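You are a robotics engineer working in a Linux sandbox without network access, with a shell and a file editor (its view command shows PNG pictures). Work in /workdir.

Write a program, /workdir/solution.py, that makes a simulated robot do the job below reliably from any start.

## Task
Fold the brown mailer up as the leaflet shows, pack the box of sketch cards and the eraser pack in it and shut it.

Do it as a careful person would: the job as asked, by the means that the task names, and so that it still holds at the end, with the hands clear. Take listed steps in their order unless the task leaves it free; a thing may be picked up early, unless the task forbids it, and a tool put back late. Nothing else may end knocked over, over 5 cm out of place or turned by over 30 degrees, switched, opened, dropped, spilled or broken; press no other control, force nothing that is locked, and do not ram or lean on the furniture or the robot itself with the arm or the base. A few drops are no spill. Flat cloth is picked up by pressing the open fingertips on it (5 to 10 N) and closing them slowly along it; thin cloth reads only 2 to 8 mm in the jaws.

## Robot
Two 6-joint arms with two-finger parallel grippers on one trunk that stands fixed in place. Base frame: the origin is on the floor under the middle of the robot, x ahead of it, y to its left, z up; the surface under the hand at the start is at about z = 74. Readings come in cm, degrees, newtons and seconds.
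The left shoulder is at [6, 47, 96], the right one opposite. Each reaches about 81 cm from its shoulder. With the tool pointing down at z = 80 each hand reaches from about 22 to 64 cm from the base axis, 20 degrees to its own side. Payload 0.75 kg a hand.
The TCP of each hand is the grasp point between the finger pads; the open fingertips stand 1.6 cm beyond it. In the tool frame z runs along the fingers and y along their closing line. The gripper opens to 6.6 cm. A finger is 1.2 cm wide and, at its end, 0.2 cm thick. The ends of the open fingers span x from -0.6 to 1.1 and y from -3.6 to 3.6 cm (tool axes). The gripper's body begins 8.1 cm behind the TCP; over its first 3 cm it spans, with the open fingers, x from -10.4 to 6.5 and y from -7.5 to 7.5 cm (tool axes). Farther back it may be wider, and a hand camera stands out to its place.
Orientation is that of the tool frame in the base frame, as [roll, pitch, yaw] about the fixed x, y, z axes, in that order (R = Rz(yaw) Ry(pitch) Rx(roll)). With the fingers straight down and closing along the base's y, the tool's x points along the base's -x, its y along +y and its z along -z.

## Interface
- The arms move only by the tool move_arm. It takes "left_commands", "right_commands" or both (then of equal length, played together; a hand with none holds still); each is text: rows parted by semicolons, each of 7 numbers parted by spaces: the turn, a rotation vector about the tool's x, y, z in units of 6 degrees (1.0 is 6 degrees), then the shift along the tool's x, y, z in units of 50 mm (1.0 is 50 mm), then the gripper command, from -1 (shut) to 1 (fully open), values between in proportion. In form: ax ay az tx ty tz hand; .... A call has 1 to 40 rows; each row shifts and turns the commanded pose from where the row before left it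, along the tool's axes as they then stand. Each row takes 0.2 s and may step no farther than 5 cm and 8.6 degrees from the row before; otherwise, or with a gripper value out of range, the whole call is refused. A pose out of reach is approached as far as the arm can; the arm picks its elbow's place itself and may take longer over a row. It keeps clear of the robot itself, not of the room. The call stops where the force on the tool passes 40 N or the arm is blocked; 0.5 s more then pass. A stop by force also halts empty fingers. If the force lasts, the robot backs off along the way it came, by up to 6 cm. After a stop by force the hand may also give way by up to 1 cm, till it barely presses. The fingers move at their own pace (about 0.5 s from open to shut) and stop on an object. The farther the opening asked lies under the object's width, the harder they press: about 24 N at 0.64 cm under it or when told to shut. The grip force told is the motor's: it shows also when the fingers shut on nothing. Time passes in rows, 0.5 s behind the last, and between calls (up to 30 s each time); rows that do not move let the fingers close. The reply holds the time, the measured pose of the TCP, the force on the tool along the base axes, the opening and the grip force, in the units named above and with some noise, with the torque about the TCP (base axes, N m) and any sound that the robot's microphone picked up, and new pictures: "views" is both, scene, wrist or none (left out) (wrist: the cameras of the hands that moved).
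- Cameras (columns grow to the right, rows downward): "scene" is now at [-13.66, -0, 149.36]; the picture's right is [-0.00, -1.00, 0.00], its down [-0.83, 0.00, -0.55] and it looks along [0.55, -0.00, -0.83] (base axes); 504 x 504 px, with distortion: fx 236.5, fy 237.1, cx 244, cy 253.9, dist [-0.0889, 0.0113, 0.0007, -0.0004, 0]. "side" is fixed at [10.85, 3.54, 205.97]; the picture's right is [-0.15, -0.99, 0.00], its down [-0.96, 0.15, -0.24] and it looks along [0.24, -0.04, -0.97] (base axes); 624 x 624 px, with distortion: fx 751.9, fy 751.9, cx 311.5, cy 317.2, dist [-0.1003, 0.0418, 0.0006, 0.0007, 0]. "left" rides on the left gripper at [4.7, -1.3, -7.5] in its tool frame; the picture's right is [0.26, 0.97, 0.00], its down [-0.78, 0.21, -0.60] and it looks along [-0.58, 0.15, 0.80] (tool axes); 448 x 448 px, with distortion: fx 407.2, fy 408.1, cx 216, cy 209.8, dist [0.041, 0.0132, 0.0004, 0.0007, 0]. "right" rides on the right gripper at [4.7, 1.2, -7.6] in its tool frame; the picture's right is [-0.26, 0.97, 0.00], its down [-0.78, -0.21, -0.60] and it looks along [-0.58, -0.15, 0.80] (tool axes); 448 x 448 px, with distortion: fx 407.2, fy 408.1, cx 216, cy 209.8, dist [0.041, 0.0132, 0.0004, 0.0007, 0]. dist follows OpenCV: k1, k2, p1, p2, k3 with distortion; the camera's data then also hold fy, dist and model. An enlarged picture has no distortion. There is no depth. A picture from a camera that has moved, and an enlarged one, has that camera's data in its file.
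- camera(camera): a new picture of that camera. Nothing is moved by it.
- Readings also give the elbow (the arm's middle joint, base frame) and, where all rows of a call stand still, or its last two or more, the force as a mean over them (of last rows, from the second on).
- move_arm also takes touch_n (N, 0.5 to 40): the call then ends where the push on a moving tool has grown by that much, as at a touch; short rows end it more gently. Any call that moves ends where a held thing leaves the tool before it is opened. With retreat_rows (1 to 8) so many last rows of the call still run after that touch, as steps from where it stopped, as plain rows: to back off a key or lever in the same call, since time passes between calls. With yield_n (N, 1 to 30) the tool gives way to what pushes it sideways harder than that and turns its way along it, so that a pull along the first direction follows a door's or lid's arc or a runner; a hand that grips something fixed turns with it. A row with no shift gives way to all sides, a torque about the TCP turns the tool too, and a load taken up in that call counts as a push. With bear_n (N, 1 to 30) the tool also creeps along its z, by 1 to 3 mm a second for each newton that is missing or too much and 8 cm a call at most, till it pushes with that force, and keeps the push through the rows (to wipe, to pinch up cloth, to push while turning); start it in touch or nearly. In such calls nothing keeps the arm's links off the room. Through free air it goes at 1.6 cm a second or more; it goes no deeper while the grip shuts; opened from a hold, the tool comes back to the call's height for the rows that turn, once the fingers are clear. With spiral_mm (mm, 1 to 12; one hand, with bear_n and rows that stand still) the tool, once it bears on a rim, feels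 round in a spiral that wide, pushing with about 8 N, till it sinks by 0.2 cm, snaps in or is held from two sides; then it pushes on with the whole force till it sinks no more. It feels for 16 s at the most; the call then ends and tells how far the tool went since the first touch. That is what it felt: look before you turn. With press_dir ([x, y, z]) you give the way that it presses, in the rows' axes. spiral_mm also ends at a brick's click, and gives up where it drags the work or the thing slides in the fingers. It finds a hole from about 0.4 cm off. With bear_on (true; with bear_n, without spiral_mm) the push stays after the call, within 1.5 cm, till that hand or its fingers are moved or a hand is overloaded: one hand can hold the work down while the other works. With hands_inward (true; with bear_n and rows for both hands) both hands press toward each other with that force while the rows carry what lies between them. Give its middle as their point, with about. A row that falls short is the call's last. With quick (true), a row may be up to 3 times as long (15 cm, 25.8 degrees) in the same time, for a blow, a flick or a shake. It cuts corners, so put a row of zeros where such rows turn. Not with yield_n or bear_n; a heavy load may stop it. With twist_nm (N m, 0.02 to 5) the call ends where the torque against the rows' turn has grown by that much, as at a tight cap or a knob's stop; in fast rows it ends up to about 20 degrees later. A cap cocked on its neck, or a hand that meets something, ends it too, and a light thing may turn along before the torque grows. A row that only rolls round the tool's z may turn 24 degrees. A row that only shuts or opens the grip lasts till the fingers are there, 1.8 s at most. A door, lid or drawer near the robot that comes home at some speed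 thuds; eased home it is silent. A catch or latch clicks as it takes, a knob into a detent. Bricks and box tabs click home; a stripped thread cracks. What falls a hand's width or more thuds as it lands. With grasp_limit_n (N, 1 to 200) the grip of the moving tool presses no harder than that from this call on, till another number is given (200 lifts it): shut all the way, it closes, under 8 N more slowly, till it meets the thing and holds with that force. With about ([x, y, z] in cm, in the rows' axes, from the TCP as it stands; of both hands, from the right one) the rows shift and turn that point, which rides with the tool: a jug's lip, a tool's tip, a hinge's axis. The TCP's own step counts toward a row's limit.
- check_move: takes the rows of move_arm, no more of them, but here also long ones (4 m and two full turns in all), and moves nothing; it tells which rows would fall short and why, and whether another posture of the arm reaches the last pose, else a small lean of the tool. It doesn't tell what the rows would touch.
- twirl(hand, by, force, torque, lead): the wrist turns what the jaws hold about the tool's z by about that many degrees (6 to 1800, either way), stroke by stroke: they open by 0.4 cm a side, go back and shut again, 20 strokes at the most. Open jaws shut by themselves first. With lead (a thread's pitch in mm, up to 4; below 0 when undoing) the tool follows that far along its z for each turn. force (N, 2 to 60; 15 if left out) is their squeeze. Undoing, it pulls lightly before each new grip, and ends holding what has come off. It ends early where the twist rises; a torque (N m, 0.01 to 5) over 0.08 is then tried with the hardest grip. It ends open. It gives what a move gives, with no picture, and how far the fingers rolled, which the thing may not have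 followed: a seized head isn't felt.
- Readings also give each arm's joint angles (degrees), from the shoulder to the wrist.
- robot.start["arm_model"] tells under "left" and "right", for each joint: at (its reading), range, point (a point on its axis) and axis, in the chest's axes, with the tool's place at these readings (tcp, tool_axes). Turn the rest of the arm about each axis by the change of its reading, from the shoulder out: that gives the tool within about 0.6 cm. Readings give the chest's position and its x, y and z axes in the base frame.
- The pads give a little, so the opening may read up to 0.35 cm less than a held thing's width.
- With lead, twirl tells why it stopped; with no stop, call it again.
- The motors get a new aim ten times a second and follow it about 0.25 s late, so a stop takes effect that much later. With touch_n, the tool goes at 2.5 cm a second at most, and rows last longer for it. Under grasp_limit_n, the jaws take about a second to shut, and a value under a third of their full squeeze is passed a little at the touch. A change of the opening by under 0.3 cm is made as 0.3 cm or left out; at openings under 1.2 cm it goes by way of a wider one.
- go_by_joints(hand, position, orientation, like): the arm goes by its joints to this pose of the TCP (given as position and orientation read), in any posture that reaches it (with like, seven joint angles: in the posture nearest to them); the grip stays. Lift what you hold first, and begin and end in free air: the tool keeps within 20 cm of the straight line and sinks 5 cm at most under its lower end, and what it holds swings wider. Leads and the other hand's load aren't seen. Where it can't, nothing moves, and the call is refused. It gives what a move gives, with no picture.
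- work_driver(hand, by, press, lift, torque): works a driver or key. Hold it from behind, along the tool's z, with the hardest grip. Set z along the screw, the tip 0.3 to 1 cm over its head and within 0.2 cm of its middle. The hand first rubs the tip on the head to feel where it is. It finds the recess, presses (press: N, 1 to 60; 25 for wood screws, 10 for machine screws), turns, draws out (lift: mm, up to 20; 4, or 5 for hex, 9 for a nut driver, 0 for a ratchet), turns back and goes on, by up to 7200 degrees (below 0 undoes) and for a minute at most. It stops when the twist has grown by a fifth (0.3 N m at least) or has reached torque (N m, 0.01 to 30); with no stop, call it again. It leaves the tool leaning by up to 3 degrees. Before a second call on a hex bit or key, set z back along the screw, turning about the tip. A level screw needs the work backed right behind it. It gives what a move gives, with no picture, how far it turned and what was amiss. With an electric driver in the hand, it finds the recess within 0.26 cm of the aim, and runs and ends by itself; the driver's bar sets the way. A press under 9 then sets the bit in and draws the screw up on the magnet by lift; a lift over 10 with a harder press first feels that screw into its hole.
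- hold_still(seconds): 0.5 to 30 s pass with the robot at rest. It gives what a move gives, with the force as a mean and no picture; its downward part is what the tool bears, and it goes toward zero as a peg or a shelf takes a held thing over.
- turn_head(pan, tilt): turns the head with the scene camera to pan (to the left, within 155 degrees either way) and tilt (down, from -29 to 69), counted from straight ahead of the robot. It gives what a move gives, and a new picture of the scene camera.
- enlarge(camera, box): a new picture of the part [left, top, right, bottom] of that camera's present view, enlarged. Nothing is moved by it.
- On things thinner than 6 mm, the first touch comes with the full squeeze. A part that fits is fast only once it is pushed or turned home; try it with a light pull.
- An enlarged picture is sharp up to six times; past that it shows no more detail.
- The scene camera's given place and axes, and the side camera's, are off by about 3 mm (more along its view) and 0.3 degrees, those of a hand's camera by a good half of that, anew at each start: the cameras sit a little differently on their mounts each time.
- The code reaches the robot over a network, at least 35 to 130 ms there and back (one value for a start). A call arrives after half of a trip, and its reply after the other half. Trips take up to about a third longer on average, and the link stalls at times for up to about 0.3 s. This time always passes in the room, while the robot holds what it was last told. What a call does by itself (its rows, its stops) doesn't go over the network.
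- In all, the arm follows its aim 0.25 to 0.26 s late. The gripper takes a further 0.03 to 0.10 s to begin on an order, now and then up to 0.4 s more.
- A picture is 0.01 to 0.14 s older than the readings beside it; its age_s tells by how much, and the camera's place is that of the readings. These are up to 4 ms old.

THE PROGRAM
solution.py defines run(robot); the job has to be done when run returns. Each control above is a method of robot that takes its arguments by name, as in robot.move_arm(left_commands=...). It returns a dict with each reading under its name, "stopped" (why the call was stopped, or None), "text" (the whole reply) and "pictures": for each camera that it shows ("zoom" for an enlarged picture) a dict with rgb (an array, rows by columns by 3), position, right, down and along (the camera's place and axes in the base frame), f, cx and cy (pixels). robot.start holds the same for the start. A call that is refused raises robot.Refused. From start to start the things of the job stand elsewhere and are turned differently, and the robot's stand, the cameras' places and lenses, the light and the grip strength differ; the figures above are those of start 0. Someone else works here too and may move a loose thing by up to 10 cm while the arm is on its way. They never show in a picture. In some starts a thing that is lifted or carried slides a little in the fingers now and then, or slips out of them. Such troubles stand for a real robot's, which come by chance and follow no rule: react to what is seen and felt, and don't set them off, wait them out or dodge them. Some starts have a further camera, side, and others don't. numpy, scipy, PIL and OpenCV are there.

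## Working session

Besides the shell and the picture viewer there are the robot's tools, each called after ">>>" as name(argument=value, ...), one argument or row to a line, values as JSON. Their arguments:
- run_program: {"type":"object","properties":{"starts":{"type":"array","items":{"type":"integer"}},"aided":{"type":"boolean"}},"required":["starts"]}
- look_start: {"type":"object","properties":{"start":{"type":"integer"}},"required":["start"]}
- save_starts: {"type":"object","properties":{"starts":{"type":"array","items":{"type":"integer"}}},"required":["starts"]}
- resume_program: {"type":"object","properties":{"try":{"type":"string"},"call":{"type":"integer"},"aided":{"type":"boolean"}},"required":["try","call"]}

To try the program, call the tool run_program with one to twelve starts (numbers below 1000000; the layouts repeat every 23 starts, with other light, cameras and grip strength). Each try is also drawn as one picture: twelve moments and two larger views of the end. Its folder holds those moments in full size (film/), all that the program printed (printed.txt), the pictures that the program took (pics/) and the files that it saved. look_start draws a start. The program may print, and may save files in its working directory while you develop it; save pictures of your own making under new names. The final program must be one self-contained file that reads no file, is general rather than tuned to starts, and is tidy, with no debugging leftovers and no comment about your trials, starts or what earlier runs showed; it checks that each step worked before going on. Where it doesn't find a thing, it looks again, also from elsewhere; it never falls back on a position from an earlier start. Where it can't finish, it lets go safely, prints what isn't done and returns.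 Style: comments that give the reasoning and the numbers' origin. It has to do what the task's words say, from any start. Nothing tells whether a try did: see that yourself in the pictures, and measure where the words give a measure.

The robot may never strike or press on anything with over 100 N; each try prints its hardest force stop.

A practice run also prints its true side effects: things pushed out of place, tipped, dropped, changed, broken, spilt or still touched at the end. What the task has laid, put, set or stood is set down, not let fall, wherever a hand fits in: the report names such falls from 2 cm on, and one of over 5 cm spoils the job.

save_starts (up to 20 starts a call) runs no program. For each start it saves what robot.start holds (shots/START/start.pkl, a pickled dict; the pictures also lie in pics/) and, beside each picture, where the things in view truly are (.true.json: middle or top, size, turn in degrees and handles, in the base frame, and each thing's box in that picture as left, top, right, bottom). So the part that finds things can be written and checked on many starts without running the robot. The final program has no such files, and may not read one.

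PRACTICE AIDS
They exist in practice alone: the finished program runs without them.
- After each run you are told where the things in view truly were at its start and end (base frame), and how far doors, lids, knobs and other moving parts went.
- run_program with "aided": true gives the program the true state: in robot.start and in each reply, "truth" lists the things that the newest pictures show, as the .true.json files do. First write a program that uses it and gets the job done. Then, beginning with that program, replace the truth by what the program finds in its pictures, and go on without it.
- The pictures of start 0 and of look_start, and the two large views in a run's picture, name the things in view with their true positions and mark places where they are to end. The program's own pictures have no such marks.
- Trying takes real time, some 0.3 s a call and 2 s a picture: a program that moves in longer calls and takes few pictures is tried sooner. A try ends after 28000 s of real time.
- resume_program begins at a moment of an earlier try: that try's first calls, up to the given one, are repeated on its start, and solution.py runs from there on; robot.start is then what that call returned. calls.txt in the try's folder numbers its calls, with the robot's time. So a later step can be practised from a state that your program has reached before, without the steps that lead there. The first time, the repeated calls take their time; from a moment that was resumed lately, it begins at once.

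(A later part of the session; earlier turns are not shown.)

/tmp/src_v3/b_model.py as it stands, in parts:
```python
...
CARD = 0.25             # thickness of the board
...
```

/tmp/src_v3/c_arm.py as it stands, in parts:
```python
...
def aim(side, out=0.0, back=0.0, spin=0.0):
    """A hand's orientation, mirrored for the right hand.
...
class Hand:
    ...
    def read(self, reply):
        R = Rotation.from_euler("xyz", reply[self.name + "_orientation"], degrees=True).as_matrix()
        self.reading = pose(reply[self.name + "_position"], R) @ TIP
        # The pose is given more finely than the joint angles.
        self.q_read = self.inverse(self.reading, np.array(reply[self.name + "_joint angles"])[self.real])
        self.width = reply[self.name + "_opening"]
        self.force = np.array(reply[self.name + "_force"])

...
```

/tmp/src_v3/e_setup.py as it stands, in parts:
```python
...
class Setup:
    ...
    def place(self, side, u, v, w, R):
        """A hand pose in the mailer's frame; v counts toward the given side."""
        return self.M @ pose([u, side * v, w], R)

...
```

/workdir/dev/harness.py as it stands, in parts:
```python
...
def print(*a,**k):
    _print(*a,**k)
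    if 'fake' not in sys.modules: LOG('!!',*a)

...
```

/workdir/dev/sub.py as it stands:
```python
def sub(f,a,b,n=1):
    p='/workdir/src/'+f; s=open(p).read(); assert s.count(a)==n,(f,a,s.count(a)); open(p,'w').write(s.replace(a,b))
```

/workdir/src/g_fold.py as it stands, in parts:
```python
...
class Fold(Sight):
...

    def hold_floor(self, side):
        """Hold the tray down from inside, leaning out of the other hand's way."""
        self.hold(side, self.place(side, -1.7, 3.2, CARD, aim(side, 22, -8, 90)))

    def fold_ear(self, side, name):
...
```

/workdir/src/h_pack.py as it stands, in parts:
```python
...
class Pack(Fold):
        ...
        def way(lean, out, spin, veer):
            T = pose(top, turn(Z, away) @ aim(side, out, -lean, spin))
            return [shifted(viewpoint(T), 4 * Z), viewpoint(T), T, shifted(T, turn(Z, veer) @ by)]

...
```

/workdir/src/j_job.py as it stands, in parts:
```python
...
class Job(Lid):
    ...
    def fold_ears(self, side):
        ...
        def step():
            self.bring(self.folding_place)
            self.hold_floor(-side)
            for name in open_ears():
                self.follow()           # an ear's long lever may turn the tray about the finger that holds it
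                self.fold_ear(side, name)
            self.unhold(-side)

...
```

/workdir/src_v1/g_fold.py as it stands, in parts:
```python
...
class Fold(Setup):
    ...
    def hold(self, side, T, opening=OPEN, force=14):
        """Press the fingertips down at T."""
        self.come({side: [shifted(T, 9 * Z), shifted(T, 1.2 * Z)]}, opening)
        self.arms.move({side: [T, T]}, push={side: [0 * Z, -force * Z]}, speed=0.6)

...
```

```bash
cd /workdir; cp solution.py /tmp/dev_last.py; cat > solution.py <<'EOF'
def show(tag,r):
    print(tag,'R',r['right_position'],r['right_force'],'L',r['left_position'],r['left_force'],r['left_opening'],r['stopped'])
def run(robot):
    show('start',robot.start)
    show('still',robot.hold_still(seconds=0.5))
    for o in (1.7,1.3,0.9,0.0):
        g=2*o/6.6-1
        show('o%.1f'%o,robot.move_arm(left_commands="0 0 0 0 0 0 %.3f; 0 0 0 0 0 0 %.3f"%(g,g)))
    robot.enlarge(camera='scene',box=[180,180,380,380])
    show('still',robot.hold_still(seconds=0.5))
EOF
```

```text
(no output)
```

>>> resume_program(
  try="107_start139",
  call=171,
)

```text
start 139: the program ran to its end; ended at 487 s after 7 calls; force stops 1, the hardest at 40 N; side effects: mailer back is still touched; mailer left back ear is still touched; picture: runs/108_start139/film.png
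truly, at the start (base frame, cm): brown mailer middle [39.2, -14.4, 74.1], turned -89.0 degrees; box of sketch cards middle [54.5, -30.6, 74.9], turned 164.0 degrees; brown mailer inside top [39.6, -14.4, 74.3], turned -89.0 degrees; eraser pack middle [55.5, 4.5, 74.9], turned -156.0 degrees; brown mailer left inner wall middle [38.8, 3.5, 74.1], turned to 0.0 degrees (shut 90.0, open 0.0); brown mailer left wall top middle [38.9, 0.6, 74.1], turned to 0.0 degrees (shut 90.0, open 0.0); brown mailer right inner wall middle [39.7, -32.3, 74.1], turned to 0.0 degrees (shut 90.0, open 0.0); brown mailer left outer wall middle [38.9, -2.4, 74.1], turned to -0.0 degrees (shut 90.0, open 0.0); brown mailer left front ear middle [30.5, -3.1, 74.1], turned to -0.0 degrees (shut 90.0, open 0.0); brown mailer right wall top middle [39.6, -29.4, 74.1], turned to 0.0 degrees (shut 90.0, open 0.0); brown mailer right outer wall middle [39.5, -26.4, 74.1], turned to -0.0 degrees (shut 90.0, open 0.0); brown mailer right back ear middle [48.0, -25.8, 74.1], turned to 0.0 degrees (shut 90.0, open 0.0); brown mailer left back ear middle [47.4, -2.6, 74.1], turned to 0.0 degrees (shut 90.0, open 0.0); brown mailer right front ear middle [31.1, -26.2, 74.1], turned to -0.0 degrees (shut 90.0, open 0.0); brown mailer front wall middle [30.7, -14.6, 74.1], turned to 0.0 degrees (shut 90.0, open 0.0); brown mailer right lid wing middle [56.6, -24.1, 74.1], turned to 0.0 degrees (shut 90.0, open 0.0)
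truly, at the end (base frame, cm): brown mailer middle [38.6, -8.9, 74.1], turned -90.0 degrees; box of sketch cards middle [49.0, -44.1, 74.9], turned 154.0 degrees; brown mailer inside top [39.0, -8.9, 74.3], turned -90.0 degrees; eraser pack middle [27.9, 26.3, 74.9], turned -100.0 degrees; brown mailer left back ear middle [44.3, -2.5, 76.7], turned to 172.0 degrees (shut 90.0, open 0.0); brown mailer front wall middle [32.6, -8.9, 76.8], turned to 87.4 degrees (shut 90.0, open 0.0); brown mailer left lid wing middle [45.1, 1.2, 85.3], turned to 1.4 degrees (shut 90.0, open 0.0); brown mailer back wall middle [44.6, -9.0, 76.8], turned to 87.6 degrees (shut 90.0, open 0.0); brown mailer left outer wall middle [38.7, 3.1, 74.2], turned to 0.2 degrees (shut 90.0, open 0.0); brown mailer right front ear middle [31.9, -20.4, 76.6], turned to -14.4 degrees (shut 90.0, open 0.0); brown mailer right outer wall middle [38.6, -20.9, 74.2], turned to 0.5 degrees (shut 90.0, open 0.0); brown mailer left front ear middle [35.3, 0.0, 76.8], turned to 91.9 degrees (shut 90.0, open 0.0); brown mailer left wall top middle [38.7, 6.1, 74.2], turned to 0.2 degrees (shut 90.0, open 0.0); brown mailer lid middle [45.0, -9.0, 85.2], turned to -0.1 degrees (shut 90.0, open 0.0); brown mailer right wall top middle [38.5, -23.9, 74.2], turned to 0.2 degrees (shut 90.0, open 0.0); brown mailer right back ear middle [45.4, -20.4, 76.6], turned to -17.9 degrees (shut 90.0, open 0.0)
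truly, parts that move: brown mailer left inner wall turns from 90 (shut) to 0 (open) degrees: 0 at the start, 0 to 0 on the way, -0 at the end; brown mailer left wall top turns from 90 (shut) to 0 (open) degrees: 0 at the start, 0 to 0.2 on the way, 0.2 at the end; brown mailer right inner wall turns from 90 (shut) to 0 (open) degrees: 0 at the start, 0 to 0 on the way, -0 at the end; brown mailer left outer wall turns from 90 (shut) to 0 (open) degrees: -0 at the start, -0 to 0.3 on the way, 0.2 at the end; brown mailer left front ear turns from 90 (shut) to 0 (open) degrees: -0 at the start, -45.9 to 172 on the way, 91.9 at the end; brown mailer right wall top turns from 90 (shut) to 0 (open) degrees: 0 at the start, 0 to 0.3 on the way, 0.2 at the end; brown mailer right outer wall turns from 90 (shut) to 0 (open) degrees: -0 at the start, -0 to 0.9 on the way, 0.5 at the end; brown mailer right back ear turns from 90 (shut) to 0 (open) degrees: 0 at the start, -48.3 to 41.5 on the way, -17.9 at the end
start R [35.67, -12.98, 75.51] [-3.5, -5.0, 25.5] L [45.89, -0.14, 78.77] [-4.4, 3.1, 2.9] 2.31 None
still R [35.67, -12.98, 75.51] [-4.2, -5.2, 26.6] L [45.96, -0.23, 78.76] [-4.3, 3.9, 2.5] 2.31 None
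o1.7 R [35.67, -12.98, 75.51] [-4.3, -4.1, 26.3] L [46.01, -0.25, 78.82] [-4.1, 3.2, 2.1] 1.71 None
o1.3 R [35.67, -12.97, 75.51] [-4.2, -4.3, 25.3] L [46.03, -0.27, 78.81] [0.3, 0.7, 0.8] 1.33 None
o0.9 R [35.8, -12.9, 75.63] [0.5, 1.6, -0.1] L [46.1, -0.25, 78.83] [0.2, 0.2, 0.9] 0.59 stopped in row 2 (right hand): the force on the tool passed its limit at 40 N (the readings are from after the stop); the commanded pose is now the measured one
o0.0 R [35.65, -12.96, 75.58] [-1.7, -0.4, 1.0] L [46.06, -0.24, 78.81] [-1.3, 1.3, 0.6] 0.49 None
still R [35.66, -12.95, 75.58] [0.2, -0.7, 1.2] L [46.05, -0.24, 78.81] [-2.7, 0.6, -0.2] 0.49 None
```

```bash
cd /workdir; cat > solution.py <<'EOF'
def show(tag,r):
    print(tag,'R',r['right_position'],r['right_force'],'L',r['left_position'],r['left_force'],r['left_opening'],r['stopped'])
def run(robot):
    show('start',robot.start)
    def cycle():
        g=2*2.3/6.6-1
        show('shut',robot.move_arm(left_commands="0 0 0 0 0 0 -1; 0 0 0 0 0 0 -1; 0 0 0 0 0 0 -1; 0 0 0 0 0 0 -1"))
        show('open',robot.move_arm(left_commands="0 0 0 0 0 0 %.3f; 0 0 0 0 0 0 %.3f"%(g,g)))
    show('up',robot.move_arm(right_commands="0 0 0 0 0 -0.05 -1; 0 0 0 0 0 0 -1"))
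    for k in range(4): cycle()
    show('down',robot.move_arm(right_commands="0 0 0 0 0 0.05 -1; 0 0 0 0 0 0 -1"))
    for k in range(4): cycle()
EOF
```

```text
(no output)
```

>>> resume_program(
  try="107_start139",
  call=171,
)

```text
start 139: the program ran to its end; ended at 498 s after 18 calls; force stops 0; side effects: mailer is still touched; mailer left back ear is still touched; picture: runs/109_start139/film.png
truly, at the start (base frame, cm): brown mailer middle [39.2, -14.4, 74.1], turned -89.0 degrees; box of sketch cards middle [54.5, -30.6, 74.9], turned 164.0 degrees; brown mailer inside top [39.6, -14.4, 74.3], turned -89.0 degrees; eraser pack middle [55.5, 4.5, 74.9], turned -156.0 degrees; brown mailer left inner wall middle [38.8, 3.5, 74.1], turned to 0.0 degrees (shut 90.0, open 0.0); brown mailer left wall top middle [38.9, 0.6, 74.1], turned to 0.0 degrees (shut 90.0, open 0.0); brown mailer right inner wall middle [39.7, -32.3, 74.1], turned to 0.0 degrees (shut 90.0, open 0.0); brown mailer left outer wall middle [38.9, -2.4, 74.1], turned to -0.0 degrees (shut 90.0, open 0.0); brown mailer left front ear middle [30.5, -3.1, 74.1], turned to -0.0 degrees (shut 90.0, open 0.0); brown mailer right wall top middle [39.6, -29.4, 74.1], turned to 0.0 degrees (shut 90.0, open 0.0); brown mailer right outer wall middle [39.5, -26.4, 74.1], turned to -0.0 degrees (shut 90.0, open 0.0); brown mailer right back ear middle [48.0, -25.8, 74.1], turned to 0.0 degrees (shut 90.0, open 0.0); brown mailer left back ear middle [47.4, -2.6, 74.1], turned to 0.0 degrees (shut 90.0, open 0.0); brown mailer right front ear middle [31.1, -26.2, 74.1], turned to -0.0 degrees (shut 90.0, open 0.0); brown mailer front wall middle [30.7, -14.6, 74.1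], turned to 0.0 degrees (shut 90.0, open 0.0); brown mailer right lid wing middle [56.6, -24.1, 74.1], turned to 0.0 degrees (shut 90.0, open 0.0)
truly, at the end (base frame, cm): brown mailer middle [38.5, -8.8, 74.1], turned -92.0 degrees; box of sketch cards middle [49.0, -44.1, 74.9], turned 154.0 degrees; brown mailer inside top [38.9, -8.8, 74.3], turned -92.0 degrees; eraser pack middle [27.9, 26.3, 74.9], turned -100.0 degrees; brown mailer left back ear middle [43.7, -2.3, 76.7], turned to 154.1 degrees (shut 90.0, open 0.0); brown mailer front wall middle [32.5, -8.6, 76.8], turned to 87.4 degrees (shut 90.0, open 0.0); brown mailer left lid wing middle [45.3, 1.2, 85.3], turned to 1.3 degrees (shut 90.0, open 0.0); brown mailer back wall middle [44.6, -9.0, 76.8], turned to 86.8 degrees (shut 90.0, open 0.0); brown mailer right outer wall middle [38.2, -20.8, 74.2], turned to 0.6 degrees (shut 90.0, open 0.0); brown mailer left outer wall middle [38.9, 3.2, 74.2], turned to 0.2 degrees (shut 90.0, open 0.0); brown mailer right front ear middle [31.5, -20.1, 76.6], turned to -14.4 degrees (shut 90.0, open 0.0); brown mailer left front ear middle [35.4, 0.2, 76.8], turned to 91.9 degrees (shut 90.0, open 0.0); brown mailer left wall top middle [39.0, 6.2, 74.2], turned to 0.2 degrees (shut 90.0, open 0.0); brown mailer lid middle [45.0, -9.0, 85.2], turned to 0.3 degrees (shut 90.0, open 0.0); brown mailer right wall top middle [38.1, -23.7, 74.2], turned to 0.2 degrees (shut 90.0, open 0.0); brown mailer right back ear middle [45.0, -20.4, 76.6], turned to -17.9 degrees (shut 90.0, open 0.0)
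truly, parts that move: brown mailer left inner wall turns from 90 (shut) to 0 (open) degrees: 0 at the start, 0 to 0 on the way, 0 at the end; brown mailer left wall top turns from 90 (shut) to 0 (open) degrees: 0 at the start, 0 to 0.2 on the way, 0.2 at the end; brown mailer right inner wall turns from 90 (shut) to 0 (open) degrees: 0 at the start, 0 to 0 on the way, 0 at the end; brown mailer left outer wall turns from 90 (shut) to 0 (open) degrees: -0 at the start, -0 to 0.2 on the way, 0.2 at the end; brown mailer left front ear turns from 90 (shut) to 0 (open) degrees: -0 at the start, -0 to 91.9 on the way, 91.9 at the end; brown mailer right wall top turns from 90 (shut) to 0 (open) degrees: 0 at the start, 0 to 0.2 on the way, 0.2 at the end; brown mailer right outer wall turns from 90 (shut) to 0 (open) degrees: -0 at the start, -0 to 0.6 on the way, 0.6 at the end; brown mailer right back ear turns from 90 (shut) to 0 (open) degrees: 0 at the start, -17.9 to 0 on the way, -17.9 at the end
start R [35.67, -12.98, 75.51] [-3.5, -5.0, 25.5] L [45.89, -0.14, 78.77] [-4.4, 3.1, 2.9] 2.31 None
up R [35.66, -12.98, 75.51] [-1.4, -0.7, 21.0] L [45.95, -0.23, 78.76] [-4.2, 3.9, 2.5] 2.31 None
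shut R [35.66, -12.99, 75.52] [-0.3, -1.2, 19.0] L [46.06, -0.21, 78.82] [-2.8, 3.7, 2.7] 0.49 None
open R [35.66, -12.98, 75.52] [-0.4, -1.4, 18.9] L [46.08, -0.22, 78.81] [-3.2, 2.7, 1.4] 2.3 None
shut R [35.66, -12.99, 75.52] [-0.6, -0.5, 18.7] L [46.12, -0.26, 78.85] [0.0, 2.4, 1.4] 0.51 None
open R [35.66, -12.99, 75.52] [-0.2, 0.2, 18.9] L [46.04, -0.27, 78.82] [-2.2, 2.3, 1.5] 2.31 None
shut R [35.66, -12.99, 75.52] [-1.0, -0.4, 17.7] L [46.05, -0.28, 78.86] [-0.9, 2.1, 2.5] 0.51 None
open R [35.66, -12.98, 75.52] [0.2, -0.3, 18.4] L [46.05, -0.29, 78.85] [-1.1, 1.3, 1.5] 2.31 None
shut R [35.66, -12.99, 75.52] [0.1, -0.8, 19.0] L [46.08, -0.31, 78.87] [-1.8, 1.9, 2.8] 0.51 None
open R [35.66, -12.98, 75.52] [-0.3, 0.4, 19.6] L [46.08, -0.32, 78.86] [-2.0, 1.0, 1.4] 2.32 None
down R [35.66, -12.98, 75.52] [-2.1, -2.7, 21.3] L [46.07, -0.32, 78.86] [-2.0, 2.7, 1.7] 2.32 None
shut R [35.67, -12.98, 75.51] [-1.9, -2.7, 23.3] L [46.1, -0.33, 78.88] [-1.7, 2.2, 2.4] 0.52 None
open R [35.67, -12.98, 75.51] [-2.7, -3.7, 24.4] L [45.99, -0.35, 78.87] [-2.3, 2.7, 1.7] 2.32 None
shut R [35.67, -12.98, 75.51] [-3.3, -1.6, 23.7] L [46.04, -0.37, 78.89] [-1.2, 1.9, 1.3] 0.52 None
open R [35.67, -12.98, 75.51] [-3.1, -3.4, 25.0] L [46.01, -0.37, 78.89] [-1.6, 0.6, 1.0] 2.32 None
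shut R [35.67, -12.98, 75.51] [-2.1, -3.5, 22.7] L [46.07, -0.4, 78.9] [-0.1, 0.2, 1.7] 0.52 None
open R [35.68, -12.98, 75.51] [-2.5, -3.0, 23.2] L [46.05, -0.4, 78.89] [-0.5, -0.1, 0.3] 2.33 None
shut R [35.68, -12.97, 75.51] [-2.9, -3.3, 23.8] L [46.05, -0.42, 78.92] [-1.2, 0.5, 1.6] 0.53 None
open R [35.68, -12.97, 75.51] [-2.5, -3.8, 23.1] L [46.03, -0.42, 78.92] [-2.6, 1.9, 1.6] 2.33 None
```

```bash
cd /workdir; sed -n '/==== stage 4/,/==== stage 5/p' runs/107_start18/log.txt | grep -v "come:\|withdraw\|leave:" | cut -c1-200; grep -l "no hold of the board" runs/*/printed.txt | tr '\n' ' '
```

```text
==== stage 4
  #107 drag:1352<bring | l -0.2 13.6 0.2 lag 0.2 -0.6 0.0 F -3 7 16 o0.00 | r -0.5 -13.5 0.3 lag 0.5 0.5 -0.0 F -4 -6 19 o0.00
  #108 drag:1356<bring | l 6.2 13.4 0.2 lag -0.2 -0.3 0.0 F -7 4 11 o0.00 | r 5.9 -13.3 0.3 lag 0.2 0.4 -0.0 F -7 -3 9 o0.00
  #109 drag:1356<bring | l 6.2 13.5 0.2 lag -0.3 -0.3 0.1 F 5 -4 7 o0.00 | r 5.9 -13.3 0.2 lag 0.3 0.4 0.0 F -5 -4 14 o0.00
LOOK #111 t285 (39.29 -5.50 -0.5) err (0.02 -0.06 -0.3) tilt 0 misfit [0.2] 
  #114 hold:964<pry_ear | l -8.3 6.0 0.5 lag -0.0 -0.0 -0.2 F -3 7 26 o2.94
  #116 pry_ear:1376<stand_wall | r -8.1 -12.4 0.5 lag 0.1 0.0 -0.1 F -1 -6 2 o4.34
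  #117 pry_ear:1379<stand_wall | r -8.4 -10.6 3.1 lag 0.4 -0.4 0.2 F -2 -5 2 o4.23
  #118 pry_ear:1381<stand_wall | r -7.9 -11.7 3.8 lag -0.1 0.1 0.1 F 2 4 -2 o4.23
  #123 hold:964<raise_wall | l -0.9 2.3 0.4 lag -0.1 0.0 -0.1 F 3 -0 22 o6.61
  #125 raise_wall:1417<stand_wall | r -8.0 -11.0 2.9 lag -0.7 0.6 -0.2 F -1 -1 2 o0.00
!! Looking again, as a hand has no hold of the board.
LOOK #135 t357 (39.98 -4.03 -8.6) err (0.02 -0.04 -0.0) tilt 0 misfit [0.2] front=0 FEl=-1 FEr=4
  #138 drag:1352<bring | l -0.4 13.2 0.2 lag 0.4 -0.2 0.1 F -7 4 15 o0.00 | r -0.3 -13.2 0.2 lag 0.3 0.2 0.0 F -4 -2 14 o0.00
  #139 drag:1356<bring | l -0.1 11.5 0.2 lag -0.2 -0.1 0.0 F -2 7 11 o0.00 | r -0.2 -15.0 0.3 lag -0.1 0.5 -0.0 F 3 5 5 o0.00
  #140 drag:1356<bring | l -2.3 11.7 0.2 lag -0.3 -0.5 0.0 F 7 -1 5 o0.00 | r 1.8 -14.5 0.3 lag 0.2 0.2 -0.0 F -9 -5 15 o0.00
LOOK #142 t376 (40.04 -5.32 -1.0) err (-0.05 -0.02 -0.1) tilt 0 misfit [0.0] tuck=3
  #145 hold:964<pry_ear | l -8.3 5.9 0.5 lag -0.0 0.1 -0.3 F -2 4 23 o3.11
  #147 pry_ear:1376<stand_wall | r -7.9 -12.5 0.5 lag -0.1 0.2 -0.1 F -2 -9 2 o4.26
  #148 pry_ear:1379<stand_wall | r -8.0 -11.1 3.2 lag 0.0 0.1 0.1 F -2 -7 3 o4.23
  #149 pry_ear:1381<stand_wall | r -8.1 -11.7 4.0 lag 0.1 0.0 -0.1 F 2 5 -3 o4.17
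  #154 hold:964<raise_wall | l -0.9 2.4 0.4 lag -0.1 -0.0 -0.1 F -2 8 24 o6.58
  #156 raise_wall:1417<stand_wall | r -8.4 -10.9 2.3 lag -0.3 0.5 0.3 F 1 0 -4 o0.67
  #157 raise_wall:1425<stand_wall | r -7.5 -11.2 3.1 lag -0.1 0.7 0.4 F -7 -7 2 o0.73
  #158 raise_wall:1425<stand_wall | r -5.8 -11.5 3.6 lag -0.0 0.2 -0.1 F -7 -3 3 o0.73
  #159 raise_wall:1430<stand_wall | r -6.1 -11.6 3.4 lag 0.3 0.1 0.1 F 2 7 -7 o0.73
  #161 raise_wall:1432<stand_wall | r -4.0 -11.6 3.3 lag -0.0 0.2 -0.1 F -4 -2 7 o0.70
  #163 raise_wall:1434<stand_wall | r -6.5 -11.9 3.3 lag 0.1 0.4 0.2 F 3 0 -4 o0.20
  #164 raise_wall:1435<stand_wall | r -6.6 -11.8 3.6 lag 0.2 0.3 -0.0 F 1 0 -3 o3.50
LOOK #166 t454 (38.20 -4.91 8.6) err (0.01 -0.07 -0.1) tilt 0 misfit [0.2] front=67 FEl=0 FEr=0
  #170 drag:1352<bring | l -0.2 13.3 0.2 lag 0.2 -0.3 0.1 F -5 9 21 o0.00 | r -0.4 -13.3 0.2 lag 0.4 0.3 0.0 F -5 -5 16 o0.00
  #171 drag:1356<bring | l 1.4 12.3 0.2 lag -0.2 -0.1 0.0 F -6 7 12 o0.00 | r 1.0 -14.2 0.2 lag 0.2 0.4 0.0 F -7 -1 13 o0.00
  #172 drag:1356<bring | l 3.6 11.9 0.2 lag -0.1 0.1 0.0 F -8 4 13 o0.00 | r -1.1 -14.1 0.3 lag -0.0 0.6 -0.0 F 6 -1 4 o0.00
LOOK #174 t478 (39.93 -5.86 -0.4) err (-0.02 -0.06 -0.1) tilt 0 misfit [0.8] 
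  #177 set_wall:1458<stand_wall | l -6.8 10.1 3.8 lag -0.4 0.2 -0.2 F -2 2 2 o3.75 | r -7.0 -10.4 3.6 lag -0.1 0.1 0.1 F -1 -2 3 o3.81
  #178 pinch:953<set_wall | l -6.6 10.1 3.7 lag -0.6 0.2 -0.1 F -0 3 3 o0.20 | r -7.0 -10.4 3.5 lag -0.2 0.1 0.1 F -1 -3 2 o0.20
  #179 set_wall:1464<stand_wall | l -6.8 10.1 3.7 lag -0.4 0.2 -0.1 F -2 1 3 o0.20 | r -7.0 -10.3 3.7 lag -0.2 0.1 -0.1 F 3 2 -5 o0.20
  #180 swing:1454<set_wall | l -3.0 9.7 2.5 lag 0.3 0.2 -0.3 F -7 4 16 o0.25 | r -3.1 -10.0 2.6 lag 0.4 0.0 -0.4 F -7 -3 18 o0.28
  #182 swing:1454<set_wall | l -5.8 10.1 3.8 lag -0.1 0.2 0.0 F 0 -2 3 o0.20 | r -6.1 -10.2 3.7 lag 0.1 -0.0 0.2 F 1 1 2 o0.20
  #183 set_wall:1468<stand_wall | l -5.8 10.2 3.6 lag -0.1 0.1 0.2 F 0 -1 1 o3.50 | r -6.1 -10.3 3.6 lag 0.2 0.0 0.2 F -0 1 1 o3.53
LOOK #185 t522 (38.50 -8.57 -0.8) err (0.02 -0.07 0.1) tilt 0 misfit [0.1] front=91 tuck=-1 FEl=-19 FEr=-14
saved s4 call 185 t 522.4
==== stage 5
runs/054_start3/printed.txt runs/057_start1/printed.txt runs/057_start2/printed.txt runs/061_start28/printed.txt runs/093_start13/printed.txt runs/099_start181/printed.txt runs/107_start18/printed.txt 
```

```bash
cd /workdir; python3 - <<'PY'
exec(open('dev/sub.py').read())
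sub('g_fold.py','''    def hold_floor(self, side):
        """Hold the tray down from inside, leaning out of the other hand's way."""
        self.hold(side, self.place(side, -1.7, 3.2, CARD, aim(side, 22, -8, 90)))
''','''    def hold_floor(self, side, **options):
        """Hold the tray down from inside, leaning out of the other hand's way."""
        self.hold(side, self.place(side, -1.7, 3.2, CARD, aim(side, 22, -8, 90)), **options)
''')
sub('j_job.py','''            self.hold_floor(-side)
            for name''','''            self.hold_floor(-side, force=11)        # lightly, as the jolt of each pinch comes on top of it
            for name''')
PY
dev/final.sh; rm -rf /tmp/src_v4; cp -r src /tmp/src_v4; cp solution.py /tmp/final_v4.py; python3 -m pyflakes solution.py 2>/dev/null; sed -n 1,60p solution.py
```

```text
2194 solution.py
"""Fold the brown mailer as its leaflet shows, pack the sketch cards and the eraser pack, and shut it.

The program keeps a model of the mailer: its pose on the table and the angle of each crease. Every
motion is worked out from that model, and after every step the model is fitted to a new picture; a
step is repeated till the picture shows it done. The arms and cameras are first calibrated on the
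flat blank. Heights, leans and grips of the hands are chosen so that the hand's body, its cameras and
its wrist clear the table and the other panels, within the ranges of the joints.
"""

import contextlib
import re
from functools import partial

import cv2
import numpy as np
from scipy.optimize import least_squares
from scipy.spatial.transform import Rotation

LEFT, RIGHT = 1, -1                     # a side is the sign of y (or v) on it
SIDES = (LEFT, RIGHT)
NAME = {LEFT: "left", RIGHT: "right"}
X, Y, Z = np.eye(3)
TABLE = 74.0                            # height of the table top
PLATE_X, PLATE_TOP = 18.3, 82.2         # the front edge of the robot's own plate, which the arms stand on


class Trouble(Exception):
    """A step did not work; the text says what is not done."""


# ---------------------------------------------------------------------------
# Geometry (cm and degrees; poses are 4 x 4 matrices)
# ---------------------------------------------------------------------------

def sin(a):
    return np.sin(np.radians(a))


def cos(a):
    return np.cos(np.radians(a))


def norm(v):
    return float(np.linalg.norm(v))


def unit(v):
    return np.asarray(v, float) / norm(v)


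def turn(axis, degrees):
    return cv2.Rodrigues(unit(axis) * np.radians(degrees))[0]


def turn_vector(R):
    """The rotation vector of R, in degrees."""
    return np.degrees(Rotation.from_matrix(R).as_rotvec())


def pose(p, R=np.eye(3)):
```

```bash
cd /workdir; cat src/h_pack.py
```

```text
# ---------------------------------------------------------------------------
# Moving the two things that are to be packed
# ---------------------------------------------------------------------------

# The outermost corners of a hand, from its fingertips: the fingers' rail, the two cameras and the wrist.
BODY = np.array([(x, y * way, z) for way in SIDES for x, y, z in (
    (1.9, 7.5, -8.9), (-1.9, 7.5, -8.9), (-10.5, 2.2, -11.2), (-11.7, 2.2, -13.7), (6.4, 2.4, -9.8),
    (0, 3.8, -16), (3.8 * way, 0, -22), (0, 3.8, -22))])
WRIST = 21.55                           # from the fingertips to the wrist's axis, by the arm model
REACH = 58.5                            # from a shoulder to its wrist, short of a stretched elbow
PACKING_LEAN = -14                      # keeps the hand's camera off the open lid
CARRY = 1.2                             # things travel so low that a slip does no harm


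def fingers(opening):
    """The outer corners of the fingers: at their tips, and where they are thickest."""
    return np.array([(x, (y + opening / 2) * way, z) for way in SIDES for x, y, z in (
        (0, 0.2, 0), (2, 2.4, -5.3), (-2.3, 2.4, -5.3))])


def forearm(shoulder, wrist):
    """Two points on its underside; both links are 30 cm long and 6 cm thick, and the elbow is up."""
    elbow = (shoulder + wrist) / 2 + np.sqrt(max(0, 30 ** 2 - norm(wrist - shoulder) ** 2 / 4)) * Z
    return wrist + np.outer([0.33, 0.67], elbow - wrist) - 3 * Z


def item_grip(yaw, lean):
    """The hand's pose in the frame of a thing on the table; it takes it 0.8 cm above the table."""
    return pose([0, 0, 0.8], turn(Z, yaw) @ aim(LEFT, 0, lean, 180))


def viewpoint(T):
    """From here the hand's camera has in view what the fingers are to touch at T."""
    return T @ pose([1.5, 0, -5])


def toppling(A, toward):
    """The drag on the top of a thing that stands on its edge at A which lays it flat."""
    return 3 * A[:3, 1] * np.sign(A[:3, 1] @ toward)


class Pack(Fold):
    """Takes the things out of the blank's way, and later into the tray."""

    def leeway(self, side, poses, opening=OPEN):
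        """How well a hand can follow the poses: the least of its margins, each about in cm."""
        hand = self.arms[side]
        q = hand.posture(poses[0])
        least = np.inf
        for T in poses:
            if any(norm((T - B)[:3, 3]) < 4 and norm(turn_vector(T[:3, :3].T @ B[:3, :3])) < 10 for B in hand.barred):
                return 0.0
            q = hand.inverse(T, q)
            P, F, wrist = apply(T, BODY), apply(T, fingers(opening)), apply(T, -WRIST * Z)
            u, v, w = apply(inv(self.M), P).T
            height = 22 if self.angles["back"] > 10 else 0                          # of the open lid
            least = min(least, np.minimum(q - hand.limits[:, 0], hand.limits[:, 1] - q).min() / 4,
                        q[4] / 4 - 1,                                               # a straight wrist flips over
                        REACH + 1.5 - norm(wrist - hand.points[1]),
                        P[:, 2].min() - TABLE - 1,
                        np.maximum(P[:, 0] - PLATE_X, P[:, 2] - PLATE_TOP).min() + 0.8,
                        np.maximum(F[:, 0] - PLATE_X, F[:, 2] - PLATE_TOP).min(),
                        np.hypot(P[:, 0] - 6, np.abs(P[:, 1]) - 47).min() - 8,      # the arms' own feet
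                        self.room(np.vstack([P, F, forearm(hand.points[1], wrist)])) + 0.5,
                        np.maximum.reduce([np.abs(u - HALF_U) - 2, np.abs(v) - 13, w - height]).min())
        return least

    def carry_way(self, A, B, yaw):
        """A thing's poses from A to B, turning by yaw; it first goes sideways where the easel is in the way."""
        corner = np.array([self.easel_x - 9, self.easel_y - 10])
        a, b = A[:2, 3], B[:2, 3]
        round_easel = a[0] > corner[0] > b[0] and np.interp(self.easel_x, (b[0], a[0]), (b[1], a[1])) > corner[1] + 3
        via = np.array([corner[0], min(a[1], corner[1] + 3)]) if round_easel else (a + b) / 2
        # The turn comes late, away from whatever stands where the thing lay.
        return [flat_pose(*blend(f, [(0, *a), (0.4, *via), (0.8, *b)]), TABLE + CARRY,
                          yaw_of(A) + yaw * max(0, (f - 0.3) / 0.7)) for f in np.linspace(0, 1, 11)]

    def on_wall(self, T):
        """Whether the open fingers, on their way down to T, would meet the tray's walls."""
        u, v, _ = np.abs(apply(inv(self.M) @ T, fingers(OPEN))).T
        return bool(self.latched) and np.maximum(u - HALF_U, v - HALF_V).min() < 0.5

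    def plan(self, item, B, grips, packing=False):
        """The best grip and way to take a thing to B; None if there is none.

        Either end may be ahead; unless it is for packing, the thing may also arrive slewed.
        """
        A, best = item.pose, (np.inf, None)
        for yaw, lean in grips:
            G = item_grip(yaw, lean)
            T = A @ G
            if self.on_wall(T) or self.leeway(item.side, [shifted(viewpoint(T), 5 * Z), viewpoint(T), T]) < 1.5:
                continue
            for slew in (0,) if packing else (0, 45, -45, 90):
                least = (yaw_of(B) + slew - yaw_of(A) + 90) % 180 - 90
                for turned in (least, least - 180, least + 180):
                    way = self.carry_way(A, B, turned)
                    cost = abs(turned) / 60 + abs(lean) / 10 + abs(slew) / 4 + 0.5 * (yaw % 180 > 0)
                    if packing and (way[-1] @ G)[:3, 0] @ B[:3, 0] < 0:
                        continue            # the hand fits into the tray only the one way round
                    if not packing and norm(A[:2, 3] - B[:2, 3]) < 3 and abs(turned) < 15:
                        continue            # this would change nothing
                    if cost < best[0]:
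                        margin = min(self.leeway(item.side, [W @ G for W in way]),
                                     self.room(np.vstack([apply(W, CORNERS * item.size) for W in way[1:]])) + 1)
                        cost += 3 * max(0, 3.5 - margin)
                        if margin > 1.5 and cost < best[0]:
                            best = cost, (G, way)
        return best[1]

    def pick(self, item, G):
        """Take a thing with the grip G; on the way down, the hand's sideways miss is made good."""
        side, hand = item.side, self.arms[item.side]
        self.come({side: [shifted(viewpoint(item.pose @ G), 5 * Z), viewpoint(item.pose @ G)]}, OPEN)
        T = self.close_look(item) @ G
        self.arms.move({side: [shifted(T, 3.5 * Z), shifted(T, 1.8 * Z)]}, speed=0.8, rest=1)
        T = shifted(T, hand.lag * [1, 1, 0])
        self.arms.move({side: [shifted(T, 1.5 * Z), T]}, speed=0.5, rest=1)
        if hand.lag[2] < -0.5:
            raise Trouble("a finger came down on %s" % item.name)
        self.arms.move({}, grip={side: 0}, grasp_limit_n=12)        # light cartons: half the full squeeze
        self.held_width = item.size[1] if abs(G[1, 1]) > 0.5 else item.size[0]
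        self.expect_held(item)
        self.arms.carrying = side

    def expect_held(self, item):
        """The pads give by up to 0.35 cm."""
        if abs(self.arms[item.side].width - self.held_width) > 0.45:
            self.arms.carrying = None
            raise Trouble("%s is not in the fingers" % item.name)

    def put(self, item, T, spare=OPEN):
        """Set a held thing down with the hand at T, open the fingers by spare, and go."""
        side = item.side
        self.arms.move({side: [T, T]}, push={side: [0 * Z, -2 * Z]}, speed=0.5, rest=1)
        self.arms.carrying = None
        self.arms.move({}, grip={side: min(OPEN, self.arms[side].width + spare)}, push={side: 0 * Z},
                       grasp_limit_n=200, rest=2)
        self.leave({side: [T @ pose(-2.5 * Z), T @ pose(-11 * Z)]})

    def slide(self, item, by):
        """Drag a thing that cannot be taken, with the shut fingertips on its top.

        The hand leans and spins, and the drag veers off the way by, as leaves the most room.
        """
        side, hand, size = item.side, self.arms[item.side], item.shape(item.on_edge)
        top = apply(item.pose, size[2] * Z)
        away = np.degrees(np.arctan2(*(top - hand.points[1])[1::-1]))

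        def way(lean, out, spin, veer):
            T = pose(top, turn(Z, away) @ aim(side, out, -lean, spin))
            return [shifted(viewpoint(T), 4 * Z), viewpoint(T), T, shifted(T, turn(Z, veer) @ by)]

        def margin(choice):
            high, _, first, last = poses = way(*choice)
            coming = shifted(high, 0.25 * (self.parked(side) - high)[:3, 3])
            dragging = [between(first, last, f) for f in shares(3)]
            dragged = apply(item.pose, CORNERS * size) + (last - first)[:3, 3]
            return min(3.0, self.leeway(side, [coming] + poses[:-1] + dragging, 0), self.room(dragged) + 1.5)

        def merit(choice):
            return margin(choice) - (choice[3] / 70) ** 2

        choices = [(lean, out, spin, veer) for out in (0, -20) for veer in (0, 45, -45) for lean in (0, 15, -15, 30, 45)
                   for spin in (0, 45, 90, 135, 180, -135, -90, -45)]
        choice = next((c for c in choices if margin(c) > 2.5), None)
        if choice is None:
            choice, _ = climb(merit, max(choices, key=merit), [8, 8, 20, 20], 2)
        if margin(choice) < 0.5:
            raise Trouble("%s is out of reach" % item.name)
        *above, first, last = way(*choice)
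        self.come({side: above}, 0)
        miss = ((self.close_look(item) - item.pose)[:3, 3] + hand.lag) * [1, 1, 0]
        first, last = shifted(first, miss), shifted(last, miss)
        self.arms.move({side: [shifted(first, 0.5 * Z), first, first]}, push={side: [0 * Z, 0 * Z, -5 * Z]}, speed=0.6)
        self.arms.move({side: last}, speed=0.6)
        self.unhold(side)

    def slide_inside(self, item):
        """Drag a thing that lies amiss in the tray to its place; the other hand keeps the tray from going along."""
        A = inv(self.M) @ item.pose
        side, by = LEFT if A[1, 3] > 0 else RIGHT, [*item.goes, CARD] - A[:3, 3]
        if item.on_edge:
            by = toppling(A, -A[:3, 3])
        first = pose(apply(A, item.shape(item.on_edge)[2] * Z), aim(side, 15, -16, 90))     # clear of lid and walls
        self.hold_rim(-side, -2, 8.95)
        self.hold(side, self.M @ first, force=5)
        self.arms.move({side: self.M @ shifted(first, by)}, speed=0.6)
        self.unhold(side)
        self.unhold(-side)

    def waiting_place(self, item):
        """Where a thing is out of the way of the blank and the hands, and handy for packing."""
        x, y, yaw = item.waits
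        outline = np.vstack(outlines_of(frames_of(self.M, self.angles)))
        beside = item.side * outline[np.abs(outline[:, 0] - x) < 8, 1]
        y = item.side * max(item.side * (y + self.lane), beside.max(initial=0) + 5.5)
        return flat_pose(max(x, self.table_x + 4), y, TABLE, yaw)

    def set_aside(self, item):
        """Take a thing to its waiting place, or first get it to where and how it can be taken."""
        at = item.pose[:3, 3]
        by_tray = self.latched and norm(at - self.M[:3, 3]) < 18
        # It has more room away from the tray, or else toward the middle of the hand's range.
        freer = unit(at - self.M[:3, 3] if by_tray else [40, item.side * 16, TABLE] - at)
        if item.on_edge:
            return self.slide(item, toppling(item.pose, freer))
        yaws = range(0, 360, 90 if item.size[0] < OPEN - 0.6 else 180)
        grips = [(yaw, lean) for yaw in yaws for lean in (0, -15, 15, -30, 30)]
        plan = self.plan(item, self.waiting_place(item), grips)
        if plan is None:
            return self.slide(item, 7 * freer)
        G, way = plan
        self.pick(item, G)
        self.arms.move({item.side: [W @ G for W in way]}, speed=2)
        self.expect_held(item)
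        self.put(item, shifted(way[-1] @ G, -CARRY * Z))

    def pack(self, item):
        """Carry a thing low to the side of the tray, over its wall, and down to its floor."""
        side, inside = item.side, self.M @ pose([*item.goes, CARD])
        if self.in_tray(item.pose):
            return self.slide_inside(item)
        grips = [(0, PACKING_LEAN), (180, PACKING_LEAN)]
        plan = None if item.on_edge else self.plan(item, self.M @ pose([-2, side * 17, 0]), grips, packing=True)
        if plan is None:
            return self.set_aside(item)
        G, way = plan
        beside, inside = way[-1] @ G, inside @ item_grip(0, PACKING_LEAN)
        entry = shifted(inside, self.along(side, 0.2 - item.goes[0], 0, 0))       # midway between front wall and lid
        # It passes 2 cm over the wall, as it may have slid down in the fingers by one.
        over = [shifted(beside, (RIM_TOP + 2.1 - CARRY) * Z)] + [shifted(entry, (RIM_TOP + h) * Z) for h in (1.9, 0.2)]
        self.pick(item, G)
        self.arms.move({side: [W @ G for W in way]}, speed=2)
        self.expect_held(item)
        self.expect_unmoved()
        self.arms.move({side: over + [shifted(entry, 3 * Z), shifted(inside, 1.5 * Z)]}, speed=1.3)
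        self.expect_held(item)
        if self.arms[side].lag[2] < -1.3:           # it has come down on a wall
            self.arms.move({side: over[::-1] + [beside]}, speed=1.5)
            raise Trouble("%s did not go in" % item.name)
        self.put(item, inside, spare=0.7)           # the open fingers have little room between the walls
```

>>> run_program(
  starts=[169,170,171,172,173,174,175,176,177,178,180,184],
)

```text
start 169: the program ran to its end; ended at 918 s after 331 calls; force stops 0; side effects: none; picture: runs/110_start169/film.png
truly, at the start (base frame, cm): brown mailer middle [34.0, 1.3, 74.1], turned -102.0 degrees; box of sketch cards middle [45.2, -25.2, 74.9], turned 77.0 degrees; brown mailer inside top [34.4, 1.2, 74.3], turned -102.0 degrees; eraser pack middle [51.1, 20.4, 74.9], turned -157.0 degrees; brown mailer right outer wall middle [31.5, -10.5, 74.1], turned to -0.0 degrees (shut 90.0, open 0.0); brown mailer right wall top middle [30.9, -13.4, 74.1], turned to 0.0 degrees (shut 90.0, open 0.0); brown mailer right inner wall middle [30.3, -16.3, 74.1], turned to 0.0 degrees (shut 90.0, open 0.0); brown mailer right back ear middle [39.9, -11.8, 74.1], turned to 0.0 degrees (shut 90.0, open 0.0); brown mailer right front ear middle [23.4, -8.3, 74.1], turned to -0.0 degrees (shut 90.0, open 0.0); brown mailer back wall middle [42.4, -0.5, 74.1], turned to -0.0 degrees (shut 90.0, open 0.0); brown mailer right lid wing middle [48.7, -12.2, 74.1], turned to 0.0 degrees (shut 90.0, open 0.0); brown mailer front wall middle [25.7, 3.0, 74.1], turned to 0.0 degrees (shut 90.0, open 0.0); brown mailer left outer wall middle [36.5, 13.0, 74.1], turned to -0.0 degrees (shut 90.0, open 0.0); brown mailer lid middle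 [50.6, -2.3, 74.1], turned to -0.0 degrees (shut 90.0, open 0.0); brown mailer left front ear middle [28.2, 14.3, 74.1], turned to -0.0 degrees (shut 90.0, open 0.0); brown mailer left wall top middle [37.2, 15.9, 74.1], turned to 0.0 degrees (shut 90.0, open 0.0)
truly, at the end (base frame, cm): brown mailer middle [47.7, -1.3, 74.1], turned -89.0 degrees; box of sketch cards middle [48.6, -4.0, 75.2], turned -180.0 degrees; brown mailer inside top [48.1, -1.3, 74.3], turned -89.0 degrees; eraser pack middle [47.3, 2.4, 75.2], turned 180.0 degrees; board clip middle [45.8, 39.5, 77.9], turned -90.0 degrees; stump cup middle [34.0, 46.0, 77.0], turned -80.0 degrees; drawing board middle [53.0, 43.5, 82.2], turned -90.0 degrees; brown mailer right wall top middle [47.9, -10.3, 79.5], turned to 89.8 degrees (shut 90.0, open 0.0); brown mailer right front ear middle [44.5, -10.4, 76.7], turned to 89.5 degrees (shut 90.0, open 0.0); brown mailer left wall top middle [47.6, 7.7, 79.5], turned to 89.5 degrees (shut 90.0, open 0.0); board clip middle [45.8, 47.5, 77.9], turned -90.0 degrees; brown mailer left front ear middle [44.3, 7.7, 76.7], turned to 89.5 degrees (shut 90.0, open 0.0); brown mailer right outer wall middle [47.9, -10.6, 76.8], turned to 89.5 degrees (shut 90.0, open 0.0); brown mailer right lid wing middle [47.9, -9.6, 77.3], turned to 87.4 degrees (shut 90.0, open 0.0); brown mailer right inner wall middle [47.9, -10.0, 76.8], turned to 90.7 degrees (shut 90.0, open 0.0); brown mailer left outer wall middle [47.6, 8.1, 76.8], turned to 89.5 degrees (shut 90.0, open 0.0)
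truly, parts that move: brown mailer right outer wall turns from 90 (shut) to 0 (open) degrees: -0 at the start, -0 to 90.6 on the way, 89.5 at the end; brown mailer right wall top turns from 90 (shut) to 0 (open) degrees: 0 at the start, 0 to 99.3 on the way, 89.8 at the end; brown mailer right inner wall turns from 90 (shut) to 0 (open) degrees: 0 at the start, 0 to 108.2 on the way, 90.7 at the end; brown mailer right back ear turns from 90 (shut) to 0 (open) degrees: 0 at the start, -47.5 to 172 on the way, 90 at the end; brown mailer right front ear turns from 90 (shut) to 0 (open) degrees: -0 at the start, -46.6 to 172 on the way, 89.5 at the end; brown mailer back wall turns from 90 (shut) to 0 (open) degrees: -0 at the start, -0 to 153.7 on the way, 90.8 at the end; brown mailer right lid wing turns from 90 (shut) to 0 (open) degrees: 0 at the start, -1 to 88.8 on the way, 87.4 at the end; brown mailer front wall turns from 90 (shut) to 0 (open) degrees: 0 at the start, 0 to 153.8 on the way, 89.4 at the end
The mailer is folded, packed and shut.

start 170: the program ran to its end; ended at 983 s after 361 calls; force stops 0; side effects: none; picture: runs/110_start170/film.png
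truly, at the start (base frame, cm): brown mailer middle [31.5, -7.1, 74.1], turned -78.0 degrees; box of sketch cards middle [50.6, -29.5, 74.9], turned 93.0 degrees; brown mailer inside top [31.9, -7.0, 74.3], turned -78.0 degrees; eraser pack middle [54.0, 19.8, 74.9], turned -167.0 degrees; brown mailer right inner wall middle [35.2, -24.6, 74.1], turned to 0.0 degrees (shut 90.0, open 0.0); brown mailer right wall top middle [34.6, -21.7, 74.1], turned to 0.0 degrees (shut 90.0, open 0.0); brown mailer right outer wall middle [34.0, -18.8, 74.1], turned to -0.0 degrees (shut 90.0, open 0.0); brown mailer right back ear middle [42.1, -16.7, 74.1], turned to 0.0 degrees (shut 90.0, open 0.0); brown mailer right front ear middle [25.7, -20.1, 74.1], turned to -0.0 degrees (shut 90.0, open 0.0); brown mailer left wall top middle [28.5, 7.6, 74.1], turned to 0.0 degrees (shut 90.0, open 0.0); brown mailer left outer wall middle [29.1, 4.7, 74.1], turned to -0.0 degrees (shut 90.0, open 0.0); brown mailer left inner wall middle [27.9, 10.5, 74.1], turned to 0.0 degrees (shut 90.0, open 0.0); brown mailer right lid wing middle [50.3, -13.5, 74.1], turned to 0.0 degrees (shut 90.0, open 0.0); brown mailer left front ear middle [20.9, 2.6, 74.1], turned to -0.0 degrees (shut 90.0, open 0.0); brown mailer left back ear middle [37.4, 6.0, 74.1], turned to 0.0 degrees (shut 90.0, open 0.0); brown mailer back wall middle [39.9, -5.3, 74.1], turned to -0.0 degrees (shut 90.0, open 0.0)
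truly, at the end (base frame, cm): brown mailer middle [48.8, -1.4, 74.1], turned -89.0 degrees; box of sketch cards middle [49.3, -4.2, 75.2], turned -179.0 degrees; brown mailer inside top [49.2, -1.4, 74.3], turned -89.0 degrees; eraser pack middle [48.8, 2.2, 75.2], turned -180.0 degrees; board clip middle [45.8, 34.5, 77.9], turned -90.0 degrees; stump cup middle [34.0, 41.0, 77.0], turned -80.0 degrees; drawing board middle [53.0, 38.5, 82.2], turned -90.0 degrees; board clip middle [45.8, 42.5, 77.9], turned -90.0 degrees; brown mailer right wall top middle [48.9, -10.4, 79.5], turned to 90.4 degrees (shut 90.0, open 0.0); brown mailer right front ear middle [45.6, -10.4, 76.7], turned to 89.5 degrees (shut 90.0, open 0.0); board holder middle [49.0, 38.5, 76.0], turned -90.0 degrees; brown mailer left wall top middle [48.7, 7.6, 79.5], turned to 90.1 degrees (shut 90.0, open 0.0); brown mailer right outer wall middle [48.9, -10.7, 76.8], turned to 89.5 degrees (shut 90.0, open 0.0); brown mailer right lid wing middle [48.9, -9.7, 77.3], turned to 87.4 degrees (shut 90.0, open 0.0); brown mailer left front ear middle [45.4, 7.6, 76.7], turned to 89.5 degrees (shut 90.0, open 0.0); brown mailer right inner wall middle [48.9, -10.1, 76.8], turned to 90.1 degrees (shut 90.0, open 0.0)
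truly, parts that move: brown mailer right inner wall turns from 90 (shut) to 0 (open) degrees: 0 at the start, 0 to 108.6 on the way, 90.1 at the end; brown mailer right wall top turns from 90 (shut) to 0 (open) degrees: 0 at the start, 0 to 99.3 on the way, 90.4 at the end; brown mailer right outer wall turns from 90 (shut) to 0 (open) degrees: -0 at the start, -0 to 90.6 on the way, 89.5 at the end; brown mailer right back ear turns from 90 (shut) to 0 (open) degrees: 0 at the start, -46.7 to 172 on the way, 90 at the end; brown mailer right front ear turns from 90 (shut) to 0 (open) degrees: -0 at the start, -45.7 to 172 on the way, 89.5 at the end; brown mailer left wall top turns from 90 (shut) to 0 (open) degrees: 0 at the start, 0 to 98.6 on the way, 90.1 at the end; brown mailer left outer wall turns from 90 (shut) to 0 (open) degrees: -0 at the start, -0 to 90.5 on the way, 90.5 at the end; brown mailer left inner wall turns from 90 (shut) to 0 (open) degrees: 0 at the start, 0 to 111.8 on the way, 90.8 at the end
Looking again, as a hand has no hold of the board.
The mailer is folded, packed and shut.

start 171: the program ran to its end; ended at 906 s after 336 calls; force stops 0; side effects: none; picture: runs/110_start171/film.png
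truly, at the start (base frame, cm): brown mailer middle [31.1, 2.7, 74.1], turned -88.0 degrees; box of sketch cards middle [44.0, -31.3, 74.9], turned -50.0 degrees; brown mailer inside top [31.5, 2.7, 74.3], turned -88.0 degrees; eraser pack middle [53.5, 23.2, 74.9], turned 83.0 degrees; brown mailer left outer wall middle [30.8, 14.7, 74.1], turned to -0.0 degrees (shut 90.0, open 0.0); brown mailer left wall top middle [30.7, 17.7, 74.1], turned to 0.0 degrees (shut 90.0, open 0.0); brown mailer left inner wall middle [30.7, 20.6, 74.1], turned to 0.0 degrees (shut 90.0, open 0.0); brown mailer left back ear middle [39.2, 14.5, 74.1], turned to 0.0 degrees (shut 90.0, open 0.0); brown mailer right inner wall middle [31.6, -15.2, 74.1], turned to 0.0 degrees (shut 90.0, open 0.0); brown mailer left front ear middle [22.4, 14.1, 74.1], turned to -0.0 degrees (shut 90.0, open 0.0); brown mailer right wall top middle [31.6, -12.2, 74.1], turned to 0.0 degrees (shut 90.0, open 0.0); brown mailer right outer wall middle [31.5, -9.3, 74.1], turned to -0.0 degrees (shut 90.0, open 0.0); brown mailer right front ear middle [23.0, -9.1, 74.1], turned to -0.0 degrees (shut 90.0, open 0.0); brown mailer right back ear middle [39.9, -8.6, 74.1], turned to 0.0 degrees (shut 90.0, open 0.0); brown mailer back wall middle [39.7, 3.0, 74.1], turned to -0.0 degrees (shut 90.0, open 0.0); brown mailer front wall middle [22.6, 2.5, 74.1], turned to 0.0 degrees (shut 90.0, open 0.0)
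truly, at the end (base frame, cm): brown mailer middle [47.8, -1.5, 74.1], turned -90.0 degrees; box of sketch cards middle [48.8, -4.2, 75.2], turned 1.0 degrees; eraser pack middle [47.7, 2.1, 75.2], turned 0.0 degrees; brown mailer right wall top middle [47.8, -10.5, 79.4], turned to 90.6 degrees (shut 90.0, open 0.0); board clip middle [45.8, 44.5, 77.9], turned -90.0 degrees; brown mailer right front ear middle [44.5, -10.5, 76.7], turned to 89.5 degrees (shut 90.0, open 0.0); brown mailer left wall top middle [47.9, 7.5, 79.5], turned to 89.7 degrees (shut 90.0, open 0.0); brown mailer right outer wall middle [47.8, -10.9, 76.8], turned to 89.5 degrees (shut 90.0, open 0.0); brown mailer right lid wing middle [47.8, -9.8, 77.3], turned to 87.4 degrees (shut 90.0, open 0.0); stump cup middle [34.0, 51.0, 77.0], turned -80.0 degrees; brown mailer right inner wall middle [47.8, -10.2, 76.8], turned to 89.9 degrees (shut 90.0, open 0.0); brown mailer left front ear middle [44.5, 7.5, 76.7], turned to 89.5 degrees (shut 90.0, open 0.0); drawing board middle [53.0, 48.5, 82.2], turned -90.0 degrees; brown mailer left outer wall middle [47.9, 7.8, 76.8], turned to 89.5 degrees (shut 90.0, open 0.0); brown mailer left lid wing middle [47.9, 6.8, 77.3], turned to 87.4 degrees (shut 90.0, open 0.0); brown mailer left inner wall middle [47.9, 7.2, 76.8], turned to 90.8 degrees (shut 90.0, open 0.0)
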